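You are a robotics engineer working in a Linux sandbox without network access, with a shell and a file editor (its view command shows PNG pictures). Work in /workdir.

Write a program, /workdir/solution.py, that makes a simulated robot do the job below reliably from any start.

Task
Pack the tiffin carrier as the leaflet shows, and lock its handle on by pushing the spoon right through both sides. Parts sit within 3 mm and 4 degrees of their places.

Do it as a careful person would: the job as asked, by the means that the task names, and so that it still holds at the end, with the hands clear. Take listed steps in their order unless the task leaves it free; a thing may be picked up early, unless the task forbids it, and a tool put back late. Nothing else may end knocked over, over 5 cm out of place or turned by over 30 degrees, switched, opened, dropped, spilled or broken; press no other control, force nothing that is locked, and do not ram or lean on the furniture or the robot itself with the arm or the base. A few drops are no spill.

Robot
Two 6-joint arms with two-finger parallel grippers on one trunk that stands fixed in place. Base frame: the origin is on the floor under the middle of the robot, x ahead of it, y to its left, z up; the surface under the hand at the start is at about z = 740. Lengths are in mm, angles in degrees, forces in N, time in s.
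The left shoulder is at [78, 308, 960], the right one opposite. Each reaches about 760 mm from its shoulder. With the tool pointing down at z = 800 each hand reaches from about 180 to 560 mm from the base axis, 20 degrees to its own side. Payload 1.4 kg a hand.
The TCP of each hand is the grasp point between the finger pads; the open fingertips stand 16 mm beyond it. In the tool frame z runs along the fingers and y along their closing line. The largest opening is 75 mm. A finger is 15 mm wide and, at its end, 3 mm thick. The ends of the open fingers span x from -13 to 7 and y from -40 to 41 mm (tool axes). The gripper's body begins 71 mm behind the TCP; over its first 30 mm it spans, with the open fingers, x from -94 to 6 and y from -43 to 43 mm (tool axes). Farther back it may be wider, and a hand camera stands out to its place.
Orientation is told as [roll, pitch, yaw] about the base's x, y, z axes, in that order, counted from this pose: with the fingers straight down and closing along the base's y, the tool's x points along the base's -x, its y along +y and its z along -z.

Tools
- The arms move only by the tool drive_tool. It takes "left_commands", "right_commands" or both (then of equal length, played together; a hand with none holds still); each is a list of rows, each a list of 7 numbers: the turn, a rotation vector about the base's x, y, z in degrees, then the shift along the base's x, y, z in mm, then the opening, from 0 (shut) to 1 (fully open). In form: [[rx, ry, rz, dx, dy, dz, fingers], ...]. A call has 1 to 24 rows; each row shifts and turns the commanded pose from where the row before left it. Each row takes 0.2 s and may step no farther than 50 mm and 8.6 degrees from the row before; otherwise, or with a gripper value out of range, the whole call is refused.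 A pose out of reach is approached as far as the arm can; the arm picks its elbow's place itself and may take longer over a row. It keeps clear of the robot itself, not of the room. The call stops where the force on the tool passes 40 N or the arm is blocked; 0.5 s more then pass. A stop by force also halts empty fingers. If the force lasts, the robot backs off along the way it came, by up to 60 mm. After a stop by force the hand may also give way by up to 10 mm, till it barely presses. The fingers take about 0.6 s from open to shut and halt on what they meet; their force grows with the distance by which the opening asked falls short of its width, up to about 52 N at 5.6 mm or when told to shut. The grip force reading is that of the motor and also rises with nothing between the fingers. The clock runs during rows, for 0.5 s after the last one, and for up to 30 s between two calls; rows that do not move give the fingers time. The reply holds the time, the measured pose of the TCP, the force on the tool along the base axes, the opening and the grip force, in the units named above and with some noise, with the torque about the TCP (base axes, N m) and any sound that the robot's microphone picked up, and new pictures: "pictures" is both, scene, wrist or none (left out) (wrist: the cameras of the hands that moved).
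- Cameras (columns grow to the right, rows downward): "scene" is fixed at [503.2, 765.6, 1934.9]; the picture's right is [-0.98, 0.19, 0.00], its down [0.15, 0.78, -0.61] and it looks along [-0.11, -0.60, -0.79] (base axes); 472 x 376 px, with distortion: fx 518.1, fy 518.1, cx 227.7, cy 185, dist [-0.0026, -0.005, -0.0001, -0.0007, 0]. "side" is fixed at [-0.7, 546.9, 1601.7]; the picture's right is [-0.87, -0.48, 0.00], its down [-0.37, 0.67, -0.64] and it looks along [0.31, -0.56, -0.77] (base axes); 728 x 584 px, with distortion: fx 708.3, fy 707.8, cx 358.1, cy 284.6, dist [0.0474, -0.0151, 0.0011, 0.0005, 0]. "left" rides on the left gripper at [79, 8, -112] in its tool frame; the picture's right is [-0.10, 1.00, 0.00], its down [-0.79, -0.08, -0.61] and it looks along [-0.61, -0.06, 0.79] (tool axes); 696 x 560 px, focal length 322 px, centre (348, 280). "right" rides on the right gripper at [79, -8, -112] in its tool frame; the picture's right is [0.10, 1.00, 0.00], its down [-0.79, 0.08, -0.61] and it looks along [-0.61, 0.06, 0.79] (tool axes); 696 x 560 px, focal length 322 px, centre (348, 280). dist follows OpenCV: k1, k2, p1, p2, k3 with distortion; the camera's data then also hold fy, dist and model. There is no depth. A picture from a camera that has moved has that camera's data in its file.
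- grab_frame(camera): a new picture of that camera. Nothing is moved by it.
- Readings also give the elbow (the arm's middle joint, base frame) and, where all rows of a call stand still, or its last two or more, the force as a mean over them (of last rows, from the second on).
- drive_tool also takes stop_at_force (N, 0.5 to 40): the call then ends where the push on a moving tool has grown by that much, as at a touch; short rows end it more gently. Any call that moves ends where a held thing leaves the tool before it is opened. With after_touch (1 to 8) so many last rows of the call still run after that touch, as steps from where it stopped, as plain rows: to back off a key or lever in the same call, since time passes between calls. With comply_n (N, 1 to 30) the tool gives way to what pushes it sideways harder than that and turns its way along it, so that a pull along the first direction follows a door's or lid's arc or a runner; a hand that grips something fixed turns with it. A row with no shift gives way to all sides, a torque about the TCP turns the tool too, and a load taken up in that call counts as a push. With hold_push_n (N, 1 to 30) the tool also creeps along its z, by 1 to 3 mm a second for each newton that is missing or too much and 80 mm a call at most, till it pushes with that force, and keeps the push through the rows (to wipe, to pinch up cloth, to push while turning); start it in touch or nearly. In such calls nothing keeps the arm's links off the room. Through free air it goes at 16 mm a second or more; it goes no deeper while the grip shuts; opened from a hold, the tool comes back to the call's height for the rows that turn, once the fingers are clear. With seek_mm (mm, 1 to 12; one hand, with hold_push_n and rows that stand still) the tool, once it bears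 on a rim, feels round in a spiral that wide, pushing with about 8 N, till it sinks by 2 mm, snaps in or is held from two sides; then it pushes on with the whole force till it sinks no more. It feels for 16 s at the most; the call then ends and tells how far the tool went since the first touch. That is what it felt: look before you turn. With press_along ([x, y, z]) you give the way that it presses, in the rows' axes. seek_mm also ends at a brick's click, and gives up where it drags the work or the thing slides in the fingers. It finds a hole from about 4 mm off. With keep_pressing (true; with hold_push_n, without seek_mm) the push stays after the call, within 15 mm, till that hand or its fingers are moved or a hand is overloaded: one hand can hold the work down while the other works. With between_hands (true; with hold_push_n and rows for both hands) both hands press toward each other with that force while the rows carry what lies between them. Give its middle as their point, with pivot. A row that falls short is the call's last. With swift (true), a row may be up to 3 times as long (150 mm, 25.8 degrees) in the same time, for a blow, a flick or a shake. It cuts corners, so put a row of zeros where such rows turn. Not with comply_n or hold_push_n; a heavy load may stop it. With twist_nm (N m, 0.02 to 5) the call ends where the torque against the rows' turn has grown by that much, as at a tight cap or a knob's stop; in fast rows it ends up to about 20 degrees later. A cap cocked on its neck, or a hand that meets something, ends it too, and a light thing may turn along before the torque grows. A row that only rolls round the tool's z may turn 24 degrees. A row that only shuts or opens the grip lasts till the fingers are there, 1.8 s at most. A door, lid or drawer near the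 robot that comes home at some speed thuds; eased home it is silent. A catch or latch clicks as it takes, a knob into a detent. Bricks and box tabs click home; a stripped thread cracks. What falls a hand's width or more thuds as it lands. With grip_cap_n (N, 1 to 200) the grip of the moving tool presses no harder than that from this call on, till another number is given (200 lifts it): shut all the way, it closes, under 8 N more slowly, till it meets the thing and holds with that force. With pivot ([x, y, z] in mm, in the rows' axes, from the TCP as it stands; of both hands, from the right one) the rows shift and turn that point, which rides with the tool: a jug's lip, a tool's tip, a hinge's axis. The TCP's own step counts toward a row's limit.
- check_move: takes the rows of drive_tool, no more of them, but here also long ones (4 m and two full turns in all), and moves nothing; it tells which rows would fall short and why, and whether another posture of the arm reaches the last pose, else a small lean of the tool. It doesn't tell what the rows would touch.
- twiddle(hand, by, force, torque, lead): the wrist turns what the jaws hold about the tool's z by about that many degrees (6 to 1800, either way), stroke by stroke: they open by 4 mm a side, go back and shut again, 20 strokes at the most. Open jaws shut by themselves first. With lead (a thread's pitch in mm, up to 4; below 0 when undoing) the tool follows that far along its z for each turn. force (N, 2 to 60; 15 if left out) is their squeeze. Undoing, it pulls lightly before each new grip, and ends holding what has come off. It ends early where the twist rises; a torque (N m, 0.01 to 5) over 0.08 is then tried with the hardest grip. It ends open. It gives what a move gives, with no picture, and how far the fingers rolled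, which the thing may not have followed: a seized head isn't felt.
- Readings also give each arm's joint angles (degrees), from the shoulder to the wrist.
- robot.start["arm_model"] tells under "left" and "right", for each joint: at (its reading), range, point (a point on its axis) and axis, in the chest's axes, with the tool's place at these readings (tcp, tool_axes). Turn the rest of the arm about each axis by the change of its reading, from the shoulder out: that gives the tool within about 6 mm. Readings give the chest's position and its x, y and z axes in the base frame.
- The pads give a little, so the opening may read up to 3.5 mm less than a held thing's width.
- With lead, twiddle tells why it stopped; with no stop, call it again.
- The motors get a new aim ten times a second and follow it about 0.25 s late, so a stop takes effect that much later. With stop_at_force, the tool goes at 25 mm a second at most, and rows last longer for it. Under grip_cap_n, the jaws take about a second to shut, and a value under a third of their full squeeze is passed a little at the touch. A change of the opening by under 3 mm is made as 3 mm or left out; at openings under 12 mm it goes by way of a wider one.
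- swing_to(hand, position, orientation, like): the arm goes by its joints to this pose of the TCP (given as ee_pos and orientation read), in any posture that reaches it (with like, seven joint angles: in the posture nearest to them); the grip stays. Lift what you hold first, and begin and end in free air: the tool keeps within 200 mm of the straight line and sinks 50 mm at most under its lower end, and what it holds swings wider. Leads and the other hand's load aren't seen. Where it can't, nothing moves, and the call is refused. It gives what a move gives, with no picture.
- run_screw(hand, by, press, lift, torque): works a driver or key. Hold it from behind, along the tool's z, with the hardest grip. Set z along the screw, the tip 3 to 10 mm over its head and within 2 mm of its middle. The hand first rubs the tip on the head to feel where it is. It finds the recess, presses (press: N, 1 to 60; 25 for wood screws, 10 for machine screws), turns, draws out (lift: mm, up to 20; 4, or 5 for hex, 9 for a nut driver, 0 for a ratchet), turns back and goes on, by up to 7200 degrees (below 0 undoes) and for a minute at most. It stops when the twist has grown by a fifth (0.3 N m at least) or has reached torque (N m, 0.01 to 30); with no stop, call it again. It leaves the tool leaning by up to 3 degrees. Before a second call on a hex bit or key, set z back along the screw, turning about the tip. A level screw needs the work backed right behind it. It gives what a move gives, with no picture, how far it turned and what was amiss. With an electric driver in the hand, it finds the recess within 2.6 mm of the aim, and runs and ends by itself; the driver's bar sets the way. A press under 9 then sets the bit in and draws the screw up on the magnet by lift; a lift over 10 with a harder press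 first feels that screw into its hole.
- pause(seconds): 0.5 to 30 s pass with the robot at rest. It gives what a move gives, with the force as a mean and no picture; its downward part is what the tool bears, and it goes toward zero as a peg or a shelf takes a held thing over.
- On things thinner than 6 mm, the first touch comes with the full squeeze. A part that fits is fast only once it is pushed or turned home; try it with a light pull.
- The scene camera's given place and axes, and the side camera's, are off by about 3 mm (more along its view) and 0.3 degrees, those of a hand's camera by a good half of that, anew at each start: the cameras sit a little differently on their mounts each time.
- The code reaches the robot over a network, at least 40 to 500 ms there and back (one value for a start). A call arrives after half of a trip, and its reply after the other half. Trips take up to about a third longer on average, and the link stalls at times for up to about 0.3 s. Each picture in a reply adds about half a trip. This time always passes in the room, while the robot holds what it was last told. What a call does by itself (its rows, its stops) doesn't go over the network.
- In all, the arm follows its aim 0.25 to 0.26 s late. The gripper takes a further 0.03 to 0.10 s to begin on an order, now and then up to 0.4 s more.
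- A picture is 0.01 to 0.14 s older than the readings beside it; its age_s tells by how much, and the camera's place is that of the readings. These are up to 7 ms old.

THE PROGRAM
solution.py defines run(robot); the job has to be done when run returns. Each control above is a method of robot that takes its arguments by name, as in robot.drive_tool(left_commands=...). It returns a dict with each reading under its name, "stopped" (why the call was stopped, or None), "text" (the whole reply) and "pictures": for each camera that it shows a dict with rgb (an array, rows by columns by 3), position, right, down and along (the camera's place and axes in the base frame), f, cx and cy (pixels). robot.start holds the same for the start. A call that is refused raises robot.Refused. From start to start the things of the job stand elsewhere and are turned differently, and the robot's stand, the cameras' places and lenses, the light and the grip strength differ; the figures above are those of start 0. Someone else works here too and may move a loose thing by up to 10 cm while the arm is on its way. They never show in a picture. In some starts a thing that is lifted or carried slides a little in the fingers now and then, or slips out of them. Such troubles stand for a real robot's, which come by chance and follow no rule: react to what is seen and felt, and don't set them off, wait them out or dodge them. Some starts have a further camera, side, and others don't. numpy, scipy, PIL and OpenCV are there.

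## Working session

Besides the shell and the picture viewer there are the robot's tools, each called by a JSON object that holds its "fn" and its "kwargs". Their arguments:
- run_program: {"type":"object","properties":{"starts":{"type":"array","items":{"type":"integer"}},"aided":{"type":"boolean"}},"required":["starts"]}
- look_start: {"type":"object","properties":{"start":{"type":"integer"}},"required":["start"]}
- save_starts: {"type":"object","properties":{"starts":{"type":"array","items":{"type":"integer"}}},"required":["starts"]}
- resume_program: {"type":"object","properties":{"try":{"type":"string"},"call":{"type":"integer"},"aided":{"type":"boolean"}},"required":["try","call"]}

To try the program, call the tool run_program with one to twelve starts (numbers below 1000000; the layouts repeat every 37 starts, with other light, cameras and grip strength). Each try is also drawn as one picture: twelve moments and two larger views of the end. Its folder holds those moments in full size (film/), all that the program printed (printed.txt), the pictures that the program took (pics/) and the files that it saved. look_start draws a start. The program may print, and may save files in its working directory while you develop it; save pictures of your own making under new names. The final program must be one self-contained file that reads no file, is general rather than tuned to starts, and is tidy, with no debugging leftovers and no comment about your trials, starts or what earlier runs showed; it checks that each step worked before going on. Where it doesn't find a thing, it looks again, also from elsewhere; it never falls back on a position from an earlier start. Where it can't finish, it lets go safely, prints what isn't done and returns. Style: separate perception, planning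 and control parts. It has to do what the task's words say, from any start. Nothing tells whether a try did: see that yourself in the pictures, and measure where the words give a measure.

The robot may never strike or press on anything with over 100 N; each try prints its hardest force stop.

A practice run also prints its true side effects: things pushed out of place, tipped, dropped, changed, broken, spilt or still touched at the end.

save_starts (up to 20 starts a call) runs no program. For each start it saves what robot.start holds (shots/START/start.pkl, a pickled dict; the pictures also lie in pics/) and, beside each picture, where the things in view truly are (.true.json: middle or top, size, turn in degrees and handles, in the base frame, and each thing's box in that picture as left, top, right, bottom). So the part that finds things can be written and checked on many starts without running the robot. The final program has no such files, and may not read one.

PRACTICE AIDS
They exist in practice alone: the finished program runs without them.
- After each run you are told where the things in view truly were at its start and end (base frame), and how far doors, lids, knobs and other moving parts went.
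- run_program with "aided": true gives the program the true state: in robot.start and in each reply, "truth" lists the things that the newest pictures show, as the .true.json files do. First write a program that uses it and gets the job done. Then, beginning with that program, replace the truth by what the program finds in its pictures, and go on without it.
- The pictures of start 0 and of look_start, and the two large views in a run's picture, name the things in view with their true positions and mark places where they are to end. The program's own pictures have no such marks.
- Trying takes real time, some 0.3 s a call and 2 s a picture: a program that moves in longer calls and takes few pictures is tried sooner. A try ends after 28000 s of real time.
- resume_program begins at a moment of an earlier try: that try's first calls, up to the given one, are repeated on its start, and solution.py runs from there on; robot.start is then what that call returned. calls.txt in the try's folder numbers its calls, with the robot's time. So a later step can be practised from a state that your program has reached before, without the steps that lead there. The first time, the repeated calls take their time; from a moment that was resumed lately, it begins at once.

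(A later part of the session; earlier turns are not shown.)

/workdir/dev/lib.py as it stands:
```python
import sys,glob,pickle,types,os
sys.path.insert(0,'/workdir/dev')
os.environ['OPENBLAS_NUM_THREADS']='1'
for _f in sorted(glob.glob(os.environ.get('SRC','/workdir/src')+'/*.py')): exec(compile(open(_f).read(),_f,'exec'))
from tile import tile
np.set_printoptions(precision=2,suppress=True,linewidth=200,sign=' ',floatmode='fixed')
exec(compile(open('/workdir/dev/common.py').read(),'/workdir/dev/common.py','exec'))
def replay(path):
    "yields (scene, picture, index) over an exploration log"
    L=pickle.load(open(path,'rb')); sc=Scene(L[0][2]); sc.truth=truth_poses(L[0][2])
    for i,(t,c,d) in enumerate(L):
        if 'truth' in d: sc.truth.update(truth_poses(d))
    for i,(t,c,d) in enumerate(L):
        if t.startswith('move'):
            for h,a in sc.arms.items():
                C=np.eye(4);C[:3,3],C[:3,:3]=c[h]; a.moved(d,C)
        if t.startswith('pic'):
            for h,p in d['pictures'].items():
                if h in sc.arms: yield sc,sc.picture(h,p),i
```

{"fn": "run_program", "kwargs": {"starts": [102,92,104,91,101,99,98,105,106,107,108,109], "aided": true}}

```text
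start 102: the program ran to its end; ended at 1200 s after 587 calls; force stops 0; side effects: none; picture: runs/022_start102/film.png
truly, at the start (base frame, mm): tiffin frame middle [518.0, -86.0, 846.0], turned -97.0 degrees; rice tin middle [366.0, 195.0, 762.0], turned -4.0 degrees; spinach tin middle [345.0, -252.0, 762.0], turned -124.0 degrees; bean tin middle [547.0, 89.0, 762.0], turned 26.0 degrees; empty tin middle [520.0, -256.0, 762.0], turned -87.0 degrees; curd cup middle [387.0, -400.0, 753.0], turned 131.0 degrees; pickle cup middle [511.0, -376.0, 753.0], turned -16.0 degrees; tiffin lid middle [355.0, -75.0, 753.0], turned -127.0 degrees; tiffin handle middle [522.0, 230.0, 774.0], turned 149.0 degrees; locking spoon middle [623.0, -124.0, 760.0], turned -92.0 degrees; spoon rest middle [623.0, -112.0, 750.0], turned -92.0 degrees
truly, at the end (base frame, mm): tiffin frame middle [425.0, -127.0, 846.0], turned -133.0 degrees; rice tin middle [425.0, -127.0, 770.0], turned -47.0 degrees; spinach tin middle [425.0, -126.0, 809.0], turned -143.0 degrees; bean tin middle [426.0, -126.0, 848.0], turned -9.0 degrees; empty tin middle [426.0, -126.0, 887.0], turned -37.0 degrees; curd cup middle [442.0, -109.0, 885.0], turned -115.0 degrees; pickle cup middle [409.0, -143.0, 885.0], turned 32.0 degrees; tiffin lid middle [426.0, -126.0, 917.0], turned -130.0 degrees; tiffin handle middle [426.0, -127.0, 954.0], turned -133.0 degrees; locking spoon middle [414.0, -139.0, 931.0], turned -133.0 degrees
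The carrier is packed and its handle is locked on.

start 92: the program ran to its end; ended at 2023 s after 898 calls; force stops 0; side effects: tf spoon is still touched; picture: runs/022_start92/film.png
truly, at the start (base frame, mm): tiffin frame middle [402.0, -17.0, 846.0], turned -92.0 degrees; rice tin middle [269.0, 224.0, 762.0], turned -7.0 degrees; spinach tin middle [256.0, -87.0, 762.0], turned 167.0 degrees; bean tin middle [400.0, 178.0, 762.0], turned -91.0 degrees; empty tin middle [404.0, -175.0, 762.0], turned -85.0 degrees; curd cup middle [244.0, -310.0, 753.0], turned 171.0 degrees; pickle cup middle [490.0, -307.0, 753.0], turned 75.0 degrees; tiffin lid middle [264.0, 71.0, 753.0], turned 98.0 degrees; tiffin handle middle [656.0, 233.0, 774.0], turned 151.0 degrees; locking spoon middle [529.0, -135.0, 760.0], turned -92.0 degrees; spoon rest middle [529.0, -123.0, 750.0], turned -92.0 degrees; tiffin leaflet middle [675.0, -85.0, 873.0], turned -89.0 degrees
truly, at the end (base frame, mm): tiffin frame middle [402.0, -16.0, 846.0], turned -92.0 degrees; rice tin middle [403.0, -15.0, 770.0], turned -75.0 degrees; spinach tin middle [403.0, -15.0, 809.0], turned -104.0 degrees; bean tin middle [402.0, -16.0, 848.0], turned -136.0 degrees; empty tin middle [403.0, -16.0, 887.0], turned -74.0 degrees; curd cup middle [401.0, 7.0, 885.0], turned 94.0 degrees; pickle cup middle [402.0, -40.0, 885.0], turned 165.0 degrees; tiffin lid middle [404.0, -16.0, 917.0], turned 67.0 degrees; tiffin handle middle [402.0, -16.0, 954.0], turned 89.0 degrees; locking spoon middle [326.0, -307.0, 994.0], turned 176.0 degrees; spoon rest middle [529.0, -123.0, 750.0], turned -92.0 degrees
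Stopped: the spoon would not go into its place. Not done: sp

start 104: the program ran to its end; ended at 818 s after 388 calls; force stops 0; side effects: none; picture: runs/022_start104/film.png
truly, at the start (base frame, mm): tiffin frame middle [405.0, -101.0, 846.0], turned -88.0 degrees; rice tin middle [279.0, 155.0, 762.0], turned -157.0 degrees; spinach tin middle [240.0, -212.0, 762.0], turned 127.0 degrees; bean tin middle [442.0, 63.0, 762.0], turned -81.0 degrees; empty tin middle [341.0, -426.0, 762.0], turned 167.0 degrees; curd cup middle [397.0, -216.0, 753.0], turned -123.0 degrees; pickle cup middle [223.0, -395.0, 753.0], turned 72.0 degrees; tiffin lid middle [259.0, -18.0, 753.0], turned 103.0 degrees; tiffin handle middle [584.0, 149.0, 774.0], turned 102.0 degrees; locking spoon middle [517.0, -240.0, 760.0], turned -86.0 degrees; spoon rest middle [516.0, -227.0, 750.0], turned -86.0 degrees
truly, at the end (base frame, mm): tiffin frame middle [405.0, -100.0, 846.0], turned -88.0 degrees; rice tin middle [405.0, -100.0, 770.0], turned -114.0 degrees; spinach tin middle [405.0, -100.0, 809.0], turned -38.0 degrees; bean tin middle [405.0, -100.0, 848.0], turned -93.0 degrees; empty tin middle [405.0, -100.0, 887.0], turned -47.0 degrees; curd cup middle [404.0, -77.0, 885.0], turned -108.0 degrees; pickle cup middle [407.0, -125.0, 885.0], turned 164.0 degrees; tiffin lid middle [404.0, -100.0, 917.0], turned 18.0 degrees; tiffin handle middle [405.0, -101.0, 954.0], turned 92.0 degrees; locking spoon middle [405.0, -119.0, 931.0], turned -89.0 degrees; spoon rest middle [516.0, -227.0, 750.0], turned -86.0 degrees
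The carrier is packed and its handle is locked on.

start 91: the program ran to its end; ended at 663 s after 345 calls; force stops 0; side effects: none; picture: runs/022_start91/film.png
truly, at the start (base frame, mm): tiffin frame middle [398.0, -142.0, 846.0], turned 99.0 degrees; rice tin middle [242.0, 148.0, 762.0], turned -91.0 degrees; spinach tin middle [238.0, -213.0, 762.0], turned 154.0 degrees; bean tin middle [485.0, 54.0, 762.0], turned -7.0 degrees; empty tin middle [409.0, -286.0, 762.0], turned -96.0 degrees; curd cup middle [530.0, -421.0, 753.0], turned 15.0 degrees; pickle cup middle [335.0, -465.0, 753.0], turned 49.0 degrees; tiffin lid middle [249.0, -65.0, 753.0], turned -92.0 degrees; tiffin handle middle [365.0, 76.0, 774.0], turned -106.0 degrees; locking spoon middle [510.0, -230.0, 760.0], turned -90.0 degrees; spoon rest middle [510.0, -218.0, 750.0], turned -90.0 degrees; tiffin leaflet middle [672.0, -82.0, 873.0], turned -90.0 degrees
truly, at the end (base frame, mm): tiffin frame middle [395.0, -142.0, 846.0], turned 54.0 degrees; rice tin middle [395.0, -141.0, 770.0], turned -88.0 degrees; spinach tin middle [396.0, -141.0, 809.0], turned -159.0 degrees; bean tin middle [395.0, -141.0, 848.0], turned -26.0 degrees; empty tin middle [396.0, -141.0, 887.0], turned -66.0 degrees; curd cup middle [530.0, -421.0, 753.0], turned 15.0 degrees; pickle cup middle [381.0, -161.0, 885.0], turned 155.0 degrees; tiffin lid middle [249.0, -65.0, 753.0], turned -92.0 degrees; tiffin handle middle [365.0, 76.0, 774.0], turned -106.0 degrees; locking spoon middle [510.0, -230.0, 760.0], turned -90.0 degrees; spoon rest middle [510.0, -218.0, 750.0], turned -90.0 degrees
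Stopped: the curd cup would not go into its place. Not done:

start 101: the program ran to its end; ended at 1281 s after 646 calls; force stops 0; side effects: tf spoon is still touched; picture: runs/022_start101/film.png
truly, at the start (base frame, mm): tiffin frame middle [418.0, -100.0, 846.0], turned -93.0 degrees; rice tin middle [287.0, 131.0, 762.0], turned 74.0 degrees; spinach tin middle [253.0, -217.0, 762.0], turned -87.0 degrees; bean tin middle [466.0, 54.0, 762.0], turned 20.0 degrees; empty tin middle [400.0, -275.0, 762.0], turned -85.0 degrees; curd cup middle [240.0, -352.0, 753.0], turned 68.0 degrees; pickle cup middle [539.0, -362.0, 753.0], turned -96.0 degrees; tiffin lid middle [207.0, -35.0, 753.0], turned 117.0 degrees; tiffin handle middle [500.0, 166.0, 774.0], turned -173.0 degrees; locking spoon middle [536.0, -230.0, 760.0], turned -89.0 degrees; spoon rest middle [536.0, -217.0, 750.0], turned -89.0 degrees; tiffin leaflet middle [681.0, -116.0, 873.0], turned -91.0 degrees
truly, at the end (base frame, mm): tiffin frame middle [418.0, -100.0, 846.0], turned -92.0 degrees; rice tin middle [419.0, -100.0, 770.0], turned 100.0 degrees; spinach tin middle [420.0, -101.0, 809.0], turned 90.0 degrees; bean tin middle [420.0, -101.0, 848.0], turned 1.0 degrees; empty tin middle [420.0, -101.0, 887.0], turned -62.0 degrees; curd cup middle [420.0, -77.0, 885.0], turned 135.0 degrees; pickle cup middle [419.0, -125.0, 885.0], turned 92.0 degrees; tiffin lid middle [419.0, -100.0, 917.0], turned -99.0 degrees; tiffin handle middle [418.0, -99.0, 954.0], turned 88.0 degrees; locking spoon middle [347.0, -304.0, 993.0], turned 179.0 degrees; spoon rest middle [536.0, -217.0, 750.0], turned -89.0 degrees
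Stopped: the spoon would not go into its place. Not done: sp

start 99: the program ran to its end; ended at 1067 s after 493 calls; force stops 0; side effects: none; picture: runs/022_start99/film.png
truly, at the start (base frame, mm): tiffin frame middle [455.0, -141.0, 846.0], turned -94.0 degrees; rice tin middle [308.0, 18.0, 762.0], turned -85.0 degrees; spinach tin middle [300.0, -190.0, 762.0], turned 94.0 degrees; bean tin middle [502.0, 4.0, 762.0], turned -78.0 degrees; empty tin middle [453.0, -303.0, 762.0], turned -83.0 degrees; curd cup middle [565.0, -387.0, 753.0], turned 62.0 degrees; pickle cup middle [341.0, -329.0, 753.0], turned -84.0 degrees; tiffin lid middle [476.0, 157.0, 753.0], turned -153.0 degrees; tiffin handle middle [662.0, 177.0, 774.0], turned 162.0 degrees; locking spoon middle [559.0, -189.0, 760.0], turned -84.0 degrees; spoon rest middle [558.0, -176.0, 750.0], turned -84.0 degrees
truly, at the end (base frame, mm): tiffin frame middle [457.0, -138.0, 846.0], turned -133.0 degrees; rice tin middle [457.0, -139.0, 770.0], turned -87.0 degrees; spinach tin middle [458.0, -140.0, 809.0], turned 71.0 degrees; bean tin middle [458.0, -139.0, 848.0], turned -87.0 degrees; empty tin middle [458.0, -139.0, 887.0], turned -104.0 degrees; curd cup middle [472.0, -121.0, 885.0], turned 69.0 degrees; pickle cup middle [441.0, -157.0, 885.0], turned -36.0 degrees; tiffin lid middle [458.0, -139.0, 917.0], turned -156.0 degrees; tiffin handle middle [457.0, -138.0, 954.0], turned -132.0 degrees; locking spoon middle [444.0, -151.0, 931.0], turned -132.0 degrees; spoon rest middle [558.0, -176.0, 750.0], turned -85.0 degrees
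The carrier is packed and its handle is locked on.

start 98: the program ran to its end; ended at 1318 s after 585 calls; force stops 0; side effects: tf spoon is still touched; picture: runs/022_start98/film.png
truly, at the start (base frame, mm): tiffin frame middle [510.0, -62.0, 846.0], turned -80.0 degrees; rice tin middle [366.0, 211.0, 762.0], turned -147.0 degrees; spinach tin middle [391.0, -280.0, 762.0], turned 110.0 degrees; bean tin middle [534.0, 84.0, 762.0], turned -84.0 degrees; empty tin middle [573.0, -373.0, 762.0], turned 21.0 degrees; curd cup middle [518.0, -248.0, 753.0], turned 38.0 degrees; pickle cup middle [403.0, -401.0, 753.0], turned -88.0 degrees; tiffin lid middle [340.0, -23.0, 753.0], turned -90.0 degrees; tiffin handle middle [522.0, 225.0, 774.0], turned 41.0 degrees; locking spoon middle [615.0, -181.0, 760.0], turned -87.0 degrees; spoon rest middle [614.0, -169.0, 750.0], turned -87.0 degrees
truly, at the end (base frame, mm): tiffin frame middle [461.0, -129.0, 846.0], turned -131.0 degrees; rice tin middle [461.0, -129.0, 770.0], turned 164.0 degrees; spinach tin middle [461.0, -128.0, 809.0], turned 97.0 degrees; bean tin middle [461.0, -129.0, 848.0], turned -122.0 degrees; empty tin middle [462.0, -128.0, 887.0], turned 43.0 degrees; curd cup middle [478.0, -110.0, 885.0], turned 61.0 degrees; pickle cup middle [446.0, -147.0, 885.0], turned -40.0 degrees; tiffin lid middle [462.0, -128.0, 917.0], turned -112.0 degrees; tiffin handle middle [460.0, -128.0, 954.0], turned 48.0 degrees; locking spoon middle [336.0, -286.0, 994.0], turned -174.0 degrees
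Stopped: the spoon would not go into its place. Not done: sp

start 105: the program ran to its end; ended at 1091 s after 539 calls; force stops 0; side effects: none; picture: runs/022_start105/film.png
truly, at the start (base frame, mm): tiffin frame middle [460.0, -123.0, 846.0], turned -73.0 degrees; rice tin middle [292.0, 62.0, 762.0], turned -78.0 degrees; spinach tin middle [317.0, -285.0, 762.0], turned -107.0 degrees; bean tin middle [455.0, 40.0, 762.0], turned 102.0 degrees; empty tin middle [474.0, -331.0, 762.0], turned -93.0 degrees; curd cup middle [326.0, -447.0, 753.0], turned 30.0 degrees; pickle cup middle [466.0, -474.0, 753.0], turned 162.0 degrees; tiffin lid middle [312.0, -130.0, 753.0], turned -88.0 degrees; tiffin handle middle [718.0, 96.0, 774.0], turned 134.0 degrees; locking spoon middle [572.0, -249.0, 760.0], turned -87.0 degrees; spoon rest middle [571.0, -237.0, 750.0], turned -87.0 degrees
truly, at the end (base frame, mm): tiffin frame middle [463.0, -122.0, 846.0], turned -130.0 degrees; rice tin middle [462.0, -121.0, 770.0], turned -75.0 degrees; spinach tin middle [461.0, -121.0, 809.0], turned 15.0 degrees; bean tin middle [462.0, -121.0, 848.0], turned 85.0 degrees; empty tin middle [462.0, -121.0, 887.0], turned -43.0 degrees; curd cup middle [477.0, -103.0, 885.0], turned 175.0 degrees; pickle cup middle [447.0, -139.0, 885.0], turned -171.0 degrees; tiffin lid middle [463.0, -121.0, 917.0], turned -152.0 degrees; tiffin handle middle [463.0, -121.0, 954.0], turned -130.0 degrees; locking spoon middle [451.0, -134.0, 931.0], turned -130.0 degrees; spoon rest middle [571.0, -237.0, 750.0], turned -87.0 degrees
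The carrier is packed and its handle is locked on.

start 106: the program ran to its end; ended at 1418 s after 554 calls; force stops 0; side effects: none; picture: runs/022_start106/film.png
truly, at the start (base frame, mm): tiffin frame middle [420.0, -167.0, 846.0], turned 86.0 degrees; rice tin middle [282.0, 155.0, 762.0], turned -142.0 degrees; spinach tin middle [258.0, -252.0, 762.0], turned 166.0 degrees; bean tin middle [447.0, 25.0, 762.0], turned -87.0 degrees; empty tin middle [534.0, -406.0, 762.0], turned 107.0 degrees; curd cup middle [405.0, -300.0, 753.0], turned -13.0 degrees; pickle cup middle [232.0, -128.0, 753.0], turned 72.0 degrees; tiffin lid middle [294.0, -12.0, 753.0], turned -56.0 degrees; tiffin handle middle [506.0, 164.0, 774.0], turned 159.0 degrees; locking spoon middle [522.0, -211.0, 760.0], turned -87.0 degrees; spoon rest middle [522.0, -199.0, 750.0], turned -87.0 degrees; tiffin leaflet middle [666.0, -103.0, 873.0], turned -90.0 degrees
truly, at the end (base frame, mm): tiffin frame middle [415.0, -129.0, 846.0], turned 74.0 degrees; rice tin middle [415.0, -130.0, 770.0], turned -112.0 degrees; spinach tin middle [415.0, -129.0, 809.0], turned -34.0 degrees; bean tin middle [415.0, -129.0, 848.0], turned -58.0 degrees; empty tin middle [415.0, -129.0, 887.0], turned 161.0 degrees; curd cup middle [422.0, -105.0, 885.0], turned 61.0 degrees; pickle cup middle [408.0, -153.0, 885.0], turned 106.0 degrees; tiffin lid middle [415.0, -129.0, 917.0], turned -92.0 degrees; tiffin handle middle [417.0, -129.0, 954.0], turned -106.0 degrees; locking spoon middle [399.0, -179.0, 935.0], turned -80.0 degrees; spoon rest middle [522.0, -199.0, 750.0], turned -87.0 degrees
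Stopped: the spoon would not go into its place. Not done: sp

start 107: the program ran to its end; ended at 263 s after 118 calls; force stops 0; side effects: none; picture: runs/022_start107/film.png
truly, at the start (base frame, mm): tiffin frame middle [476.0, -126.0, 846.0], turned -93.0 degrees; rice tin middle [358.0, 109.0, 762.0], turned -77.0 degrees; spinach tin middle [312.0, -326.0, 762.0], turned 101.0 degrees; bean tin middle [683.0, 86.0, 762.0], turned 119.0 degrees; empty tin middle [466.0, -367.0, 762.0], turned 115.0 degrees; curd cup middle [358.0, -165.0, 753.0], turned -46.0 degrees; pickle cup middle [338.0, -474.0, 753.0], turned 68.0 degrees; tiffin lid middle [322.0, -39.0, 753.0], turned 167.0 degrees; tiffin handle middle [534.0, 128.0, 774.0], turned -106.0 degrees; locking spoon middle [575.0, -224.0, 760.0], turned -91.0 degrees; spoon rest middle [575.0, -212.0, 750.0], turned -91.0 degrees
truly, at the end (base frame, mm): tiffin frame middle [475.0, -217.0, 846.0], turned -141.0 degrees; rice tin middle [474.0, -217.0, 770.0], turned -23.0 degrees; spinach tin middle [475.0, -216.0, 809.0], turned -119.0 degrees; bean tin middle [683.0, 86.0, 762.0], turned 119.0 degrees; empty tin middle [466.0, -367.0, 762.0], turned 115.0 degrees; curd cup middle [358.0, -165.0, 753.0], turned -46.0 degrees; pickle cup middle [338.0, -474.0, 753.0], turned 68.0 degrees; tiffin lid middle [322.0, -39.0, 753.0], turned 167.0 degrees; tiffin handle middle [534.0, 128.0, 774.0], turned -106.0 degrees; locking spoon middle [575.0, -224.0, 760.0], turned -91.0 degrees; spoon rest middle [575.0, -212.0, 750.0], turned -91.0 degrees
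Stopped: the bean tin would not go into its place. Not done:

start 108: the program ran to its end; ended at 656 s after 327 calls; force stops 0; side effects: none; picture: runs/022_start108/film.png
truly, at the start (base frame, mm): tiffin frame middle [394.0, -3.0, 846.0], turned 162.0 degrees; rice tin middle [280.0, 223.0, 762.0], turned -115.0 degrees; spinach tin middle [316.0, -175.0, 762.0], turned -58.0 degrees; bean tin middle [489.0, 158.0, 762.0], turned -93.0 degrees; empty tin middle [490.0, -302.0, 762.0], turned -9.0 degrees; curd cup middle [194.0, -266.0, 753.0], turned 12.0 degrees; pickle cup middle [382.0, -294.0, 753.0], turned -6.0 degrees; tiffin lid middle [243.0, 21.0, 753.0], turned 10.0 degrees; tiffin handle middle [433.0, 286.0, 774.0], turned -1.0 degrees; locking spoon middle [522.0, -131.0, 760.0], turned -89.0 degrees; spoon rest middle [522.0, -119.0, 750.0], turned -89.0 degrees; tiffin leaflet middle [664.0, -22.0, 873.0], turned -90.0 degrees
truly, at the end (base frame, mm): tiffin frame middle [378.0, -18.0, 846.0], turned -115.0 degrees; rice tin middle [378.0, -18.0, 770.0], turned -166.0 degrees; spinach tin middle [378.0, -17.0, 809.0], turned -73.0 degrees; bean tin middle [379.0, -17.0, 848.0], turned -171.0 degrees; empty tin middle [378.0, -17.0, 887.0], turned 39.0 degrees; curd cup middle [194.0, -266.0, 753.0], turned 12.0 degrees; pickle cup middle [368.0, -40.0, 885.0], turned 58.0 degrees; tiffin lid middle [243.0, 21.0, 753.0], turned 10.0 degrees; tiffin handle middle [433.0, 286.0, 774.0], turned -1.0 degrees; locking spoon middle [522.0, -131.0, 760.0], turned -89.0 degrees; spoon rest middle [522.0, -119.0, 750.0], turned -89.0 degrees
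Stopped: the curd cup would not go into its place. Not done:

start 109: the program ran to its end; ended at 1140 s after 541 calls; force stops 0; side effects: none; picture: runs/022_start109/film.png
truly, at the start (base frame, mm): tiffin frame middle [455.0, -2.0, 846.0], turned -100.0 degrees; rice tin middle [348.0, 209.0, 762.0], turned -128.0 degrees; spinach tin middle [315.0, -135.0, 762.0], turned -90.0 degrees; bean tin middle [515.0, 184.0, 762.0], turned 96.0 degrees; empty tin middle [460.0, -156.0, 762.0], turned 119.0 degrees; curd cup middle [337.0, -264.0, 753.0], turned -176.0 degrees; pickle cup middle [455.0, -304.0, 753.0], turned 119.0 degrees; tiffin lid middle [300.0, 20.0, 753.0], turned 165.0 degrees; tiffin handle middle [567.0, 288.0, 774.0], turned -2.0 degrees; locking spoon middle [587.0, -111.0, 760.0], turned -91.0 degrees; spoon rest middle [588.0, -99.0, 750.0], turned -91.0 degrees; tiffin leaflet middle [730.0, 12.0, 873.0], turned -89.0 degrees
truly, at the end (base frame, mm): tiffin frame middle [424.0, -36.0, 846.0], turned -124.0 degrees; rice tin middle [425.0, -36.0, 770.0], turned 93.0 degrees; spinach tin middle [424.0, -36.0, 809.0], turned -96.0 degrees; bean tin middle [424.0, -35.0, 848.0], turned 52.0 degrees; empty tin middle [425.0, -35.0, 887.0], turned 166.0 degrees; curd cup middle [437.0, -15.0, 885.0], turned -59.0 degrees; pickle cup middle [411.0, -57.0, 885.0], turned 175.0 degrees; tiffin lid middle [425.0, -36.0, 917.0], turned 135.0 degrees; tiffin handle middle [424.0, -36.0, 954.0], turned 56.0 degrees; locking spoon middle [414.0, -50.0, 931.0], turned -124.0 degrees
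The carrier is packed and its handle is locked on.
```

```bash
cd /workdir; cat dev/lg dev/lq; for s in 92 101 98 106 91 108 107; do echo "== $s"; grep -E "PRINT|DONE" runs/022_start$s/log.txt | cut -c1-90 | sed 's/Trying again: //' | awk '{printf "%s; ", $0} END {print ""}'; done
```

```text
#!/bin/bash
# lg RUN:start from to [grep]
r=$(printf %03d ${1%%:*}); awk -v a=${2:-0} -v b=${3:-9999} '$1+0>=a && $1+0<=b' /workdir/runs/${r}_start${1##*:}/log.txt | grep -E "${4:-.}" | sed -E 's/\.0\b//g; s/\[ +/[/g; s/ +/ /g; s/,//g' | cut -c1-${W:-170}
#!/bin/bash
# terse log: lq RUN:start from to [grep]
W=400 /workdir/dev/lg "$@" | grep -v ' ease ' | sed -E 's/ fr \[[-0-9 ]*\] -?[0-9]*//; s/(bean|rice|spin|leaf|rest)\?? [0-9]+( |$)//g; s/ (slide|travel) (.) \[[-0-9 ]*\] err (\[[^]]*\]) \[[^]]*\]/ \1 \2\3/; s/ F \[[-0-9. ]*\]//; s/rattle \[[-0-9 ]*\]/R/; s/ z \[[-0-9 ]*\]//; s/^ *[0-9]+ [a-z ]{3,7} est/ e/; s/ tilt / t/g; s/ cpu.*//; s/^ +//' | tr '\n' ' ' | sed -E 's/ ([0-9]+ (look|PRINT|PLAN|SITS|TEXT|DONE))/\n\1/g'; echo
== 92
 61 DONE rice tin t 132.1; 102 DONE spinach tin t 210.9; 132 DONE bean tin t 263.1; 169 DONE empty tin t 330.9; 209 DONE pickle cup t 426.1; 222 PRINT the right arm stopped short.; 237 PRINT the right arm stopped short.; 339 DONE curd cup t 697.7; 386 DONE lid t 799.9; 430 PRINT something holds the left hand back.; 452 PRINT something holds the left hand back.; 516 PRINT something holds the left hand back.; 564 PRINT something holds the left hand back.; 625 PRINT something holds the left hand back.; 629 PRINT the left arm stopped short.; 680 DONE handle t 1556.4; 785 PRINT the spoon does not go into the slot.; 884 PRINT the spoon does not go into the slot.; 886 PRINT there is no room to set the spoon down.; 887 PRINT there is no room to set the spoon down.;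 888 PRINT there is no room to set the spoon down.; 889 PRINT there is no room to set the spoon down.; 890 PRINT there is no room to set the spoon down.; 891 PRINT there is no room to set the spoon down.; 892 PRINT there is no room to set the spoon down.; 893 PRINT there is no room to set the spoon down.; 893 PRINT Stopped: the spoon would not go into its place. Not done: spoon.; 
== 101
 59 DONE rice tin t 127.8;  94 DONE spinach tin t 189.9; 137 DONE bean tin t 272.6; 169 DONE empty tin t 323.1; 274 DONE pickle cup t 542.2; 329 DONE curd cup t 649.7; 362 DONE lid t 707.9; 438 DONE handle t 886.2; 539 PRINT the spoon does not go into the slot.; 633 PRINT the spoon does not go into the slot.; 634 PRINT there is no room to set the spoon down.; 635 PRINT there is no room to set the spoon down.; 636 PRINT there is no room to set the spoon down.; 637 PRINT there is no room to set the spoon down.; 638 PRINT there is no room to set the spoon down.; 639 PRINT there is no room to set the spoon down.; 640 PRINT there is no room to set the spoon down.; 641 PRINT there is no room to set the spoon down.; 641 PRINT Stopped: the spoon would not go into its place. Not done: spoon.; 
== 98
 18 PRINT the frame is not where it was.;  89 DONE rice tin t 183.1; 122 DONE spinach tin t 245.1; 163 DONE bean tin t 331.8; 199 DONE empty tin t 407.4; 228 DONE pickle cup t 474.1; 261 DONE curd cup t 549.3; 293 DONE lid t 610.9; 364 DONE handle t 782.8; 467 PRINT the spoon does not go into the slot.; 580 PRINT the spoon does not go into the slot.; 582 PRINT there is no room to set the spoon down.; 583 PRINT there is no room to set the spoon down.; 583 PRINT there is no room to set the spoon down.; 583 PRINT there is no room to set the spoon down.; 583 PRINT there is no room to set the spoon down.;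 583 PRINT there is no room to set the spoon down.; 583 PRINT there is no room to set the spoon down.; 583 PRINT there is no room to set the spoon down.; 583 PRINT Stopped: the spoon would not go into its place. Not done: spoon.; 
== 106
 53 PRINT the frame is not where it was.;  85 DONE rice tin t 187.9; 128 DONE spinach tin t 286.7; 161 DONE bean tin t 356.1; 199 DONE empty tin t 443.7; 274 DONE pickle cup t 631.5; 331 DONE curd cup t 759.2; 368 DONE lid t 839.9; 461 DONE handle t 1089.7; 544 PRINT the right arm stopped short.; 552 PRINT no hand can bring the spoon to its place.; 552 PRINT no hand can bring the spoon to its place.; 552 PRINT no hand can bring the spoon to its place.; 552 PRINT no hand can bring the spoon to its place.; 552 PRINT no hand can bring the spoon to its place.; 552 PRINT no hand can bring the spoon to its place.; 552 PRINT no hand can bring the spoon to its place.; 552 PRINT no hand can bring the spoon to its place.; 552 PRINT no hand can bring the spoon to its place.; 552 PRINT Stopped: the spoon would not go into its place. Not done: spoon.; 
== 91
 52 PRINT the right arm stopped short.;  92 DONE rice tin t 188.8; 124 DONE spinach tin t 243.0; 157 DONE bean tin t 299.3; 186 DONE empty tin t 351.2; 236 DONE pickle cup t 455.2; 242 PRINT the curd cup is not where it was.; 252 PRINT the curd cup is not where it was.; 262 PRINT the curd cup is not where it was.; 272 PRINT the curd cup is not where it was.; 286 PRINT the curd cup is not where it was.; 296 PRINT the curd cup is not where it was.; 309 PRINT the curd cup is not where it was.; 319 PRINT the curd cup is not where it was.; 329 PRINT the curd cup is not where it was.; 342 PRINT the curd cup is not where it was.; 342 PRINT Stopped: the curd cup would not go into its place. Not done: curd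 cup, lid, hand; 
== 108
 73 DONE rice tin t 153.6; 109 DONE spinach tin t 226.4; 113 PRINT the bean tin is not where it was.; 148 DONE bean tin t 303.4; 183 DONE empty tin t 377.9; 217 DONE pickle cup t 457.4; 225 PRINT the curd cup is not where it was.; 236 PRINT the curd cup is not where it was.; 247 PRINT the curd cup is not where it was.; 258 PRINT the curd cup is not where it was.; 269 PRINT the curd cup is not where it was.; 280 PRINT the curd cup is not where it was.; 291 PRINT the curd cup is not where it was.; 302 PRINT the curd cup is not where it was.; 313 PRINT the curd cup is not where it was.; 324 PRINT the curd cup is not where it was.; 324 PRINT Stopped: the curd cup would not go into its place. Not done: curd cup, lid, hand; 
== 107
 73 DONE rice tin t 155.2; 116 DONE spinach tin t 247.5; 116 PRINT no hand can bring the bean tin to its place.; 116 PRINT no hand can bring the bean tin to its place.; 116 PRINT no hand can bring the bean tin to its place.; 116 PRINT no hand can bring the bean tin to its place.; 116 PRINT no hand can bring the bean tin to its place.; 116 PRINT no hand can bring the bean tin to its place.; 116 PRINT no hand can bring the bean tin to its place.; 116 PRINT no hand can bring the bean tin to its place.; 116 PRINT no hand can bring the bean tin to its place.; 116 PRINT no hand can bring the bean tin to its place.; 116 PRINT Stopped: the bean tin would not go into its place. Not done: bean tin, empty tin; 
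```

```bash
cd /workdir && dev/lq 22:101 438 500 | cut -c1-230
```

```text
438 look l lid 70 hand 69 e [0.6 -0.4 214.4] t0.4 true [1 0.1 214] t0 yaw -0/0
438 SITS True [0.9 -0.2 0.3] handle est [0.9 -0.2 214.3] t0 true [1 0.1 214] t0 yaw -0/0
438 DONE handle t 886.2
438 PLAN spoon right 27 direct yaw 0 t24 way [150 0 0] 439 travel l[-0.7 -1.8 1.5] 440 fingers r 49 -> 48.6 0.1 441 travel r[2.2 1.8 -0]
442 look r spoo 70  e [123 124.4 20.1] t0 true [123.6 124.6 20] t0 yaw 4.1/4 443 slide r[-2.9 0.6 -1.5]
444 look r spoo 73 e [123 124.4 20.1] t0 true [123.6 124.6 20] t0 yaw 4.1/4 445 R [-0.5 1.7 1.5] 446 R [0.6 -0.9 -1] 447 slide r[-1.1 -1 0.6]
448 look r spoo 75 e [123 124.4 20.1] t0 true [123.6 124.6 20] t0 yaw 4.1/4 449 R [-0.4 -0.4 -0.6] 450 fingers r 0 -> 29.4 49.6 451 slide r[1.4 -0.8 -0]
452 look r spoo 77  e [124.1 126.5 45.7] t0.8 true [122.5 126.6 45] t0 yaw 3.9/4
452 PLAN spoon right 20 direct yaw 0 t23 way [150 0 0] 453 travel r[1.2 0.9 0.2]
454 look r fram 65 hand 66 spoo 67  e [166.6 1.9 189.9] t0.3 true [166.1 2.7 190] t1 yaw 0.3/0 455 R [0.5 1.1 -0.4] 456 travel l[-0.4 0.4 1.2]
457 look l fram 69 lid 71 hand 76 spoo 65  e [165.8 -0.2 190.4] t0.9 true [167.2 0.8 190] t1 yaw 0.4/0
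458 look r fram 66 hand 69 spoo 68  e [166.6 0.1 189.5] t1 true [167.2 0.8 190] t1 yaw 0.1/0 459 R [-1.1 -3.1 0.9] 460 R [-0.6 0.6 0.7]
461 look l fram 71 lid 69 hand 74 spoo 66  e [155.3 -0.5 193.4] t0.5 true [156.2 1.2 193] t1 yaw -0.2/0
462 look r fram 71 hand 68 spoo 65  e [156 -0.1 192.6] t0.5 true [156.2 1.2 193] t1 yaw -0.2/0 463 R [0.6 -0 -0.4]
464 look l fram 71 lid 70 hand 75 spoo 66  e [156.2 0.3 192.9] t0.1 true [156.1 2.2 192] t1 yaw 0.4/1
465 look r fram 69 hand 67 spoo 66  e [156.4 1 192.1] t0.2 true [156.1 2.2 192] t1 yaw 0.4/1 466 R [0.9 1.3 -0.4]
467 look l fram 71 lid 71 hand 76 spoo 69  e [154.6 0.6 192.8] t0.3 true [156.1 2.2 192] t1 yaw 0.2/0
468 look r fram 68 hand 62 spoo 66  e [155.8 1.2 192] t0.3 true [156.1 2.2 192] t1 yaw -0/0 469 R [-0.4 -10.2 -0.6]
470 look l fram 71 lid 70 hand 61 spoo 68  e [150.9 0.9 189.9] t2.2 true [152.1 3 189] t3 yaw -0.7/0
471 look r fram 69 hand 68 spoo 67  e [152.3 1.3 188.7] t2.2 true [152.1 3 189] t3 yaw -0.8/0 472 R [-0.5 0.6 0.3]
473 look l fram 70 lid 70 hand 61 spoo 68  e [155.2 0.9 192.1] t0.7 true [155.1 2.1 192] t1 yaw -0/0
474 look r fram 69 hand 65 spoo 70  e [155.8 1 191.2] t0.7 true [155.1 2.1 192] t1 yaw -0.1/0 475 R [-0.4 -0.5 0.7]
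476 look l fram 70 lid 72 hand 61 spoo 67  e [156.5 0.1 192.2] t0.3 true [157.1 2.2 192] t1 yaw -0/0
477 look r fram 72 hand 64 spoo 72  e [157.2 0.5 191.2] t0.4 true [157.1 2.2 192] t1 yaw -0/0 478 R [-0.2 0.1 -0.3]
479 look l fram 70 lid 70 hand 60 spoo 67  e [156.1 0.2 192] t0.2 true [156.1 2.2 191] t1 yaw 0/0
480 look r fram 71 hand 63 spoo 66  e [157.1 1.2 191.1] t0.1 true [156.1 2.2 191] t1 yaw 0/0 481 R [-0.1 -0.6 -1.4] 482 R [-1 -0.6 -0]
483 look l fram 69 lid 70 hand 58 spoo 65  e [156.4 -0.6 191.5] t0.3 true [156.2 1.2 191] t1 yaw -0.1/0
484 look r fram 72 hand 66 spoo 72  e [157.1 -0.7 190.6] t0.5 true [156.2 1.2 191] t1 yaw -0.2/0 485 R [-0.6 -9.9 1.4]
486 look l fram 70 lid 71 hand 59 spoo 71  e [150.7 0.4 189.9] t2.5 true [152.1 -0.7 189] t3 yaw -0.5/-1
487 look r fram 69 hand 72 spoo 67  e [152.5 1 188.6] t2.6 true [152.1 -0.7 189] t3 yaw -0.8/-1 488 R [0.7 -0.2 1.5]
489 look l fram 71 lid 70 hand 59 spoo 72  e [157.6 0.1 192.2] t0.7 true [156.1 -1.6 192] t2 yaw -0.2/0
490 look r fram 67 hand 65 spoo 70  e [157.3 -0 191.8] t0.7 true [156.1 -1.6 192] t2 yaw 0/0 491 R [-0.9 1.4 0.5] 492 R [1.2 -0.2 1.1] 493 R [0.1 -0.2 -0.4]
494 look l fram 68 lid 74 hand 60 spoo 67  e [156.3 -0.2 193.9] t0.3 true [157.1 -0.5 193] t2 yaw 0.3/0
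495 look r fram 68 hand 62 spoo 69  e [158 0.2 192.8] t0.5 true [157.1 -0.5 193] t2 yaw 0/0 496 R [-0 -0.9 0.4] 497 R [0.2 -0.4 0.2]
498 look l fram 71 lid 73 hand 61 spoo 70  e [156.7 0.4 195] t0.1 true [156.1 -0.6 194] t2 yaw 0/0
499 look r fram 72 hand 53 spoo 72  e [157.3 1.2 194.1] t0.1 true [156.1 0.4 194] t2 yaw 0/0 500 R [-0.1 -0.7 -0.2] 
```

```bash
cd /workdir && cat dev/view.py; python3 dev/view.py 22:101 3 500 467,frame,25,62,0,194 468,frame,25,62,0,194 470,frame,25,62,0,194 471,frame,25,62,0,194 498,frame,25,62,0,194 499,frame,25,62,0,194; dev/lq 22:101 500 540 | cut -c1-230
```

```text
from lib import *
# view.py RUN[:start] cols w  call[,thing,mm[,x,y,z]] ...  overlays of recorded looks
r=sys.argv[1].split(":"); run=glob.glob(f"/workdir/runs/{int(r[0]):03d}_start{r[1] if r[1:] else chr(42)}")[0]
calls,looks=pickle.load(open(run+'/rec.pkl','rb')); sc=Scene(calls[0][2]); ims=[];lab=[]
files=[f for f in sorted(glob.glob(run+'/pics/*.png'),key=lambda f:int(f.split('/')[-1].split('_')[0])) if '/000_' not in f]
files=dict(zip([i for i,c in enumerate(calls) if i and c[2].get('pictures')][::-1],files[::-1]))
for a in sys.argv[4:]:
    a=a.split(','); L=min(looks,key=lambda l:abs(l['n']-int(a[0])))
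    arm=sc.arms[L['side']]; arm.opening=L['opening']
    pic=Picture(arm,{**calls[L['n']][2]['pictures'][L['side']],'rgb':cv2.imread(files[L['n']])[...,::-1].copy()},[])
    pic.camera=next(sc.viewpoints); pic.camera.restart(L['cam'],np.zeros(6))
    for n,t in sc.things.items():
        t.found=n in L['things']
        if t.found: t.restart(L['things'][n],np.zeros(6))
    if len(a)>1: ims.append(zoom(sc,pic,[n for n in SHAPES if n.startswith(a[1])][0],[float(v) for v in a[3:]] or (0,0,20),float(a[2])))
    else: ims.append(overlay(sc,pic))
    lab.append(f"{L['n']} {L['side']}")
tile(ims,'/workdir/v/a.png',int(sys.argv[2]),int(sys.argv[3]),lab)
500 R [-0.1 -0.7 -0.2]
501 look l fram 71 lid 72 hand 62 spoo 71  e [156.8 0 194.1] t0.4 true [156.1 -0.6 193] t1 yaw 0.2/0
502 look r fram 70 hand 56 spoo 70  e [157 0.2 193.2] t0.2 true [156.1 -0.6 193] t2 yaw 0.1/0 503 R [-1 -10.7 -1.4]
504 look l fram 71 lid 73 hand 61 spoo 70  e [151.1 0.3 190.4] t2.4 true [152.1 0.3 190] t3 yaw -0.5/-1
505 look r fram 73 hand 68 spoo 67  e [152.7 1.2 189.3] t2.4 true [152.1 0.3 190] t3 yaw -0.7/-1 506 R [-1.2 0.1 -0]
507 look l fram 71 lid 73 hand 61 spoo 72  e [156.9 -0.9 192.9] t0.6 true [154.2 -1.6 192] t2 yaw 0.2/0
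508 look r fram 67 hand 58 spoo 73  e [156.2 -0.8 192.3] t0.6 true [154.2 -1.6 192] t2 yaw 0.5/0 509 R [-0.6 -0.5 0.2]
510 look l fram 69 lid 72 hand 60 spoo 72  e [156.5 0.5 192.3] t0.8 true [156.1 -0.6 192] t2 yaw 0.1/-1
511 look r fram 68 hand 59 spoo 70  e [156.9 0.3 191.1] t0.7 true [156.1 -0.6 192] t2 yaw 0.1/-1 512 R [0.2 1.4 0.8]
513 look l fram 69 lid 72 hand 60 spoo 72  e [154.7 1.3 193.7] t0.4 true [156.1 0.4 193] t2 yaw 0/-1
514 look r fram 67 hand 53 spoo 71  e [156.4 1.6 192.2] t0.3 true [156.1 0.4 193] t2 yaw -0.3/-1 515 R [-0.4 -0.6 -0.1]
516 look l fram 70 lid 72 hand 62 spoo 70  e [156.7 0.8 193.4] t0.3 true [156.1 -0.6 193] t1 yaw 0.1/0
517 look r fram 73 hand 53 spoo 70  e [157.2 1.3 192.8] t0.4 true [156.1 -0.6 193] t1 yaw 0.2/0 518 R [-1.1 -9.8 -1.4]
519 look l fram 72 lid 73 hand 62 spoo 72  e [150.4 1.2 189.3] t2.1 true [152.1 0.3 188] t3 yaw -0.5/-1
520 look r fram 69 hand 61 spoo 67  e [152.5 1.9 188] t2.3 true [152.1 0.3 188] t3 yaw -0.9/-1 521 R [0.2 -0 0.4]
522 look l fram 71 lid 71 hand 62 spoo 70  e [157.4 1.3 193.4] t0.4 true [157.1 0.5 193] t1 yaw 0.2/0
523 look r fram 68 hand 53 spoo 70  e [157.6 1.8 192.5] t0.4 true [157.1 0.5 192] t1 yaw 0.2/0 524 R [-0.5 -0.4 -0.9]
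525 look l fram 70 lid 71 hand 61 spoo 69  e [156.4 -1.2 192.3] t0.2 true [155.2 -2.6 192] t1 yaw -0.1/0
526 look r fram 69 hand 54 spoo 72  e [155.9 -1.4 191.3] t0.3 true [155.2 -2.6 191] t1 yaw -0.1/0 527 R [-0.1 1.1 -0] 528 R [0.3 -0.5 0.5]
529 look l fram 69 lid 71 hand 61 spoo 65  e [156.5 -0.5 193.5] t0.2 true [156.1 -1.6 193] t2 yaw 0.2/0
530 look r fram 71 hand 55 spoo 70  e [156.8 0 192.5] t0.3 true [156.1 -1.6 193] t2 yaw 0.2/0 531 R [-0.3 0.2 -1.1]
532 look l fram 69 lid 71 hand 62 spoo 68  e [156 -1 192.5] t0.1 true [156.1 -1.6 191] t2 yaw -0/-1
533 look r fram 69 hand 54 spoo 68  e [157 -0.1 191.5] t0.2 true [156.1 -1.6 191] t2 yaw -0.2/-1 534 R [0.6 -10.6 -0.4]
535 look l fram 72 lid 70 hand 61 spoo 74  e [151.2 1.1 189.3] t2.7 true [152.1 0.3 188] t3 yaw -0.6/-1
536 look r fram 65 hand 61 spoo 67  e [152.8 0.9 188] t2.7 true [152.1 0.3 188] t3 yaw -1/-1 537 R [0.3 1.5 0.1]
538 look l fram 71 lid 69 hand 62 spoo 71  e [155.4 0.1 191.1] t0.7 true [155.1 -0.6 190] t2 yaw -0/-1
539 look r fram 67 hand 52 spoo 69  e [156.6 0.4 190.4] t0.7 true [155.1 -0.6 190] t2 yaw -0.1/-1
539 PRINT Trying again: the spoon does not go into the slot. 540 slide r[1.6 0.7 1]
540 PLAN spoon right 16 direct yaw 0 t28 way [150 0 0] 
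```

View /workdir/v/a.png

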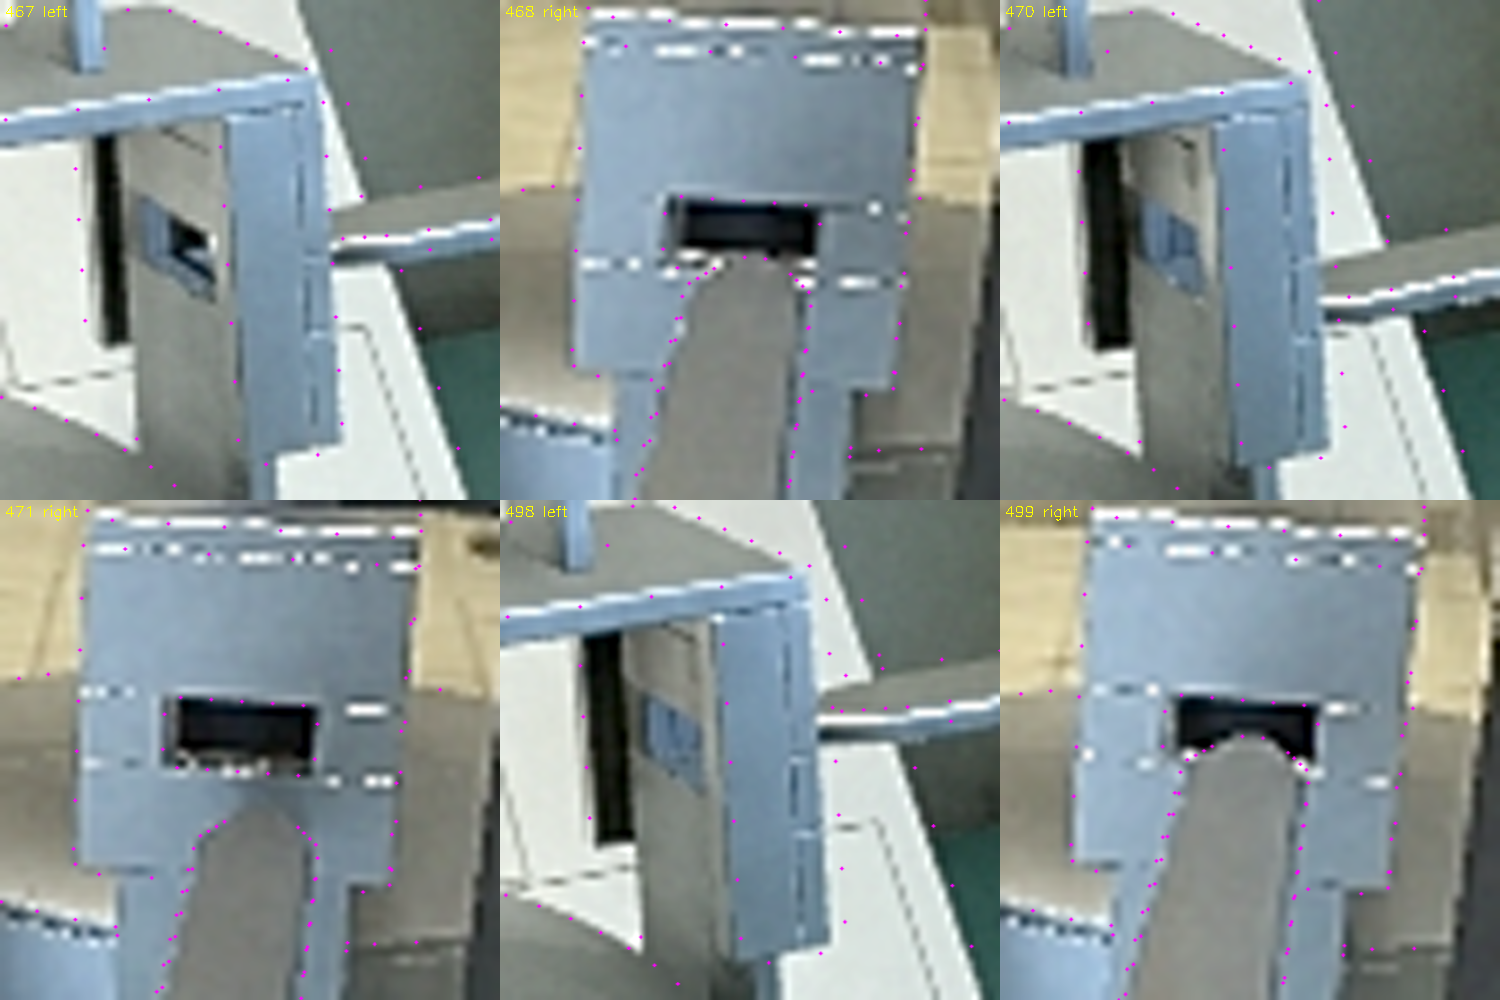

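```bash
cd /workdir && ls runs/021_start103 | head -30; ls /tmp/bak | tail -8; for d in /tmp/bak/*; do echo -n "$(basename $d) "; done | tail -c 100; stat -c %Y runs/021_start103/log.txt runs/021_start103
```

```text
calls.txt
ev.pkl
film
film.png
log.txt
pics
printed.txt
rec.pkl
solution.py
state144.pkl
state177.pkl
state208.pkl
state265.pkl
state324.pkl
state361.pkl
state451.pkl
state526.pkl
state74.pkl
1798077746
1798077775
1798078998
1798079249
1798083115
1798085562
1798088580
1798089208
 1798076710 1798077746 1798077775 1798078998 1798079249 1798083115 1798085562 1798088580 1798089208 1798087562
1798087592
```

```bash
cd /workdir && diff <(sed -n '/^class Hand/,/^LOOKOUTS/p' runs/021_start103/solution.py) <(sed -n '/^class Hand/,/^LOOKOUTS/p' solution.py) | head -220
```

```text
6a7
>     BIAS_RANGE = np.array([0.8, 1.0, 1.5, 2.0, 1.2, 0.8])
72c73
<             misses = [self.miss(tool) for tool in way]
---
>             self.bias, misses = self.USUAL_BIAS, [self.miss(tool) for tool in way]
113c114
<     def ease(self, goal, tolerance=1.0, miss=None):
---
>     def ease(self, goal, tolerance, miss=None):
115,118c116,121
<         bias, miss = self.bias, miss or functools.partial(self.miss, goal)
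<         for attempt, gain in enumerate((0.6, 0.4, 0.3, 0.25, 0.2, 0.2)):
<             self.bias = self.bias + gain * np.clip(self.rattle(goal), -1, 1)
<             if miss() < tolerance + 0.1 * attempt:
---
>         misses = []
>         for gain in (0.6, 0.4, 0.3, 0.25, 0.2, 0.2, 0.15, 0.15):
>             self.bias = np.clip(self.bias + gain * np.clip(self.rattle(goal), -1, 1),
>                                 self.USUAL_BIAS - self.BIAS_RANGE, self.USUAL_BIAS + self.BIAS_RANGE)
>             misses.append(miss() if miss else self.miss(goal))
>             if misses[-1] < tolerance * 1.15 ** (len(misses) - 1):
120,122c123,125
<         if miss() > tolerance + 4:
<             self.bias = bias
<             raise Trouble(f"something holds the {self.side} hand back")
---
>             if len(misses) > 3 and min(misses) > tolerance + 3.5:
>                 self.bias = self.USUAL_BIAS
>                 raise Trouble(f"something holds the {self.side} hand back")
176c179
<         hand.ease(tool(0))
---
>         hand.ease(tool(0), 1 if thing.parent else 1.4)
235c238
<     def line_up(self, offset, tolerance=0.8):
---
>     def line_up(self, offset, tolerance=0.8, rounds=3):
239c242
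<         for _ in range(3):
---
>         for _ in range(rounds):
255c258
<         self.hand.ease(self.tool(self.way[0]), 3)
---
>         self.hand.ease(self.tool(self.way[0]), 2.5)
279c282
<         self.line_up(UP * 7, 1.2)
---
>         self.line_up(UP * 7, 1.1, 2)
290,292c293,295
<         if self.offset()[2] > self.CLEAR - 5:
<             self.watch()
<             self.enter()
---
>         self.watch()
>         self.look()
>         self.enter()
297a301,302
>             if self.offset()[2] < self.CLEAR:
>                 self.slide((*self.offset()[:2], self.CLEAR + 9))
```

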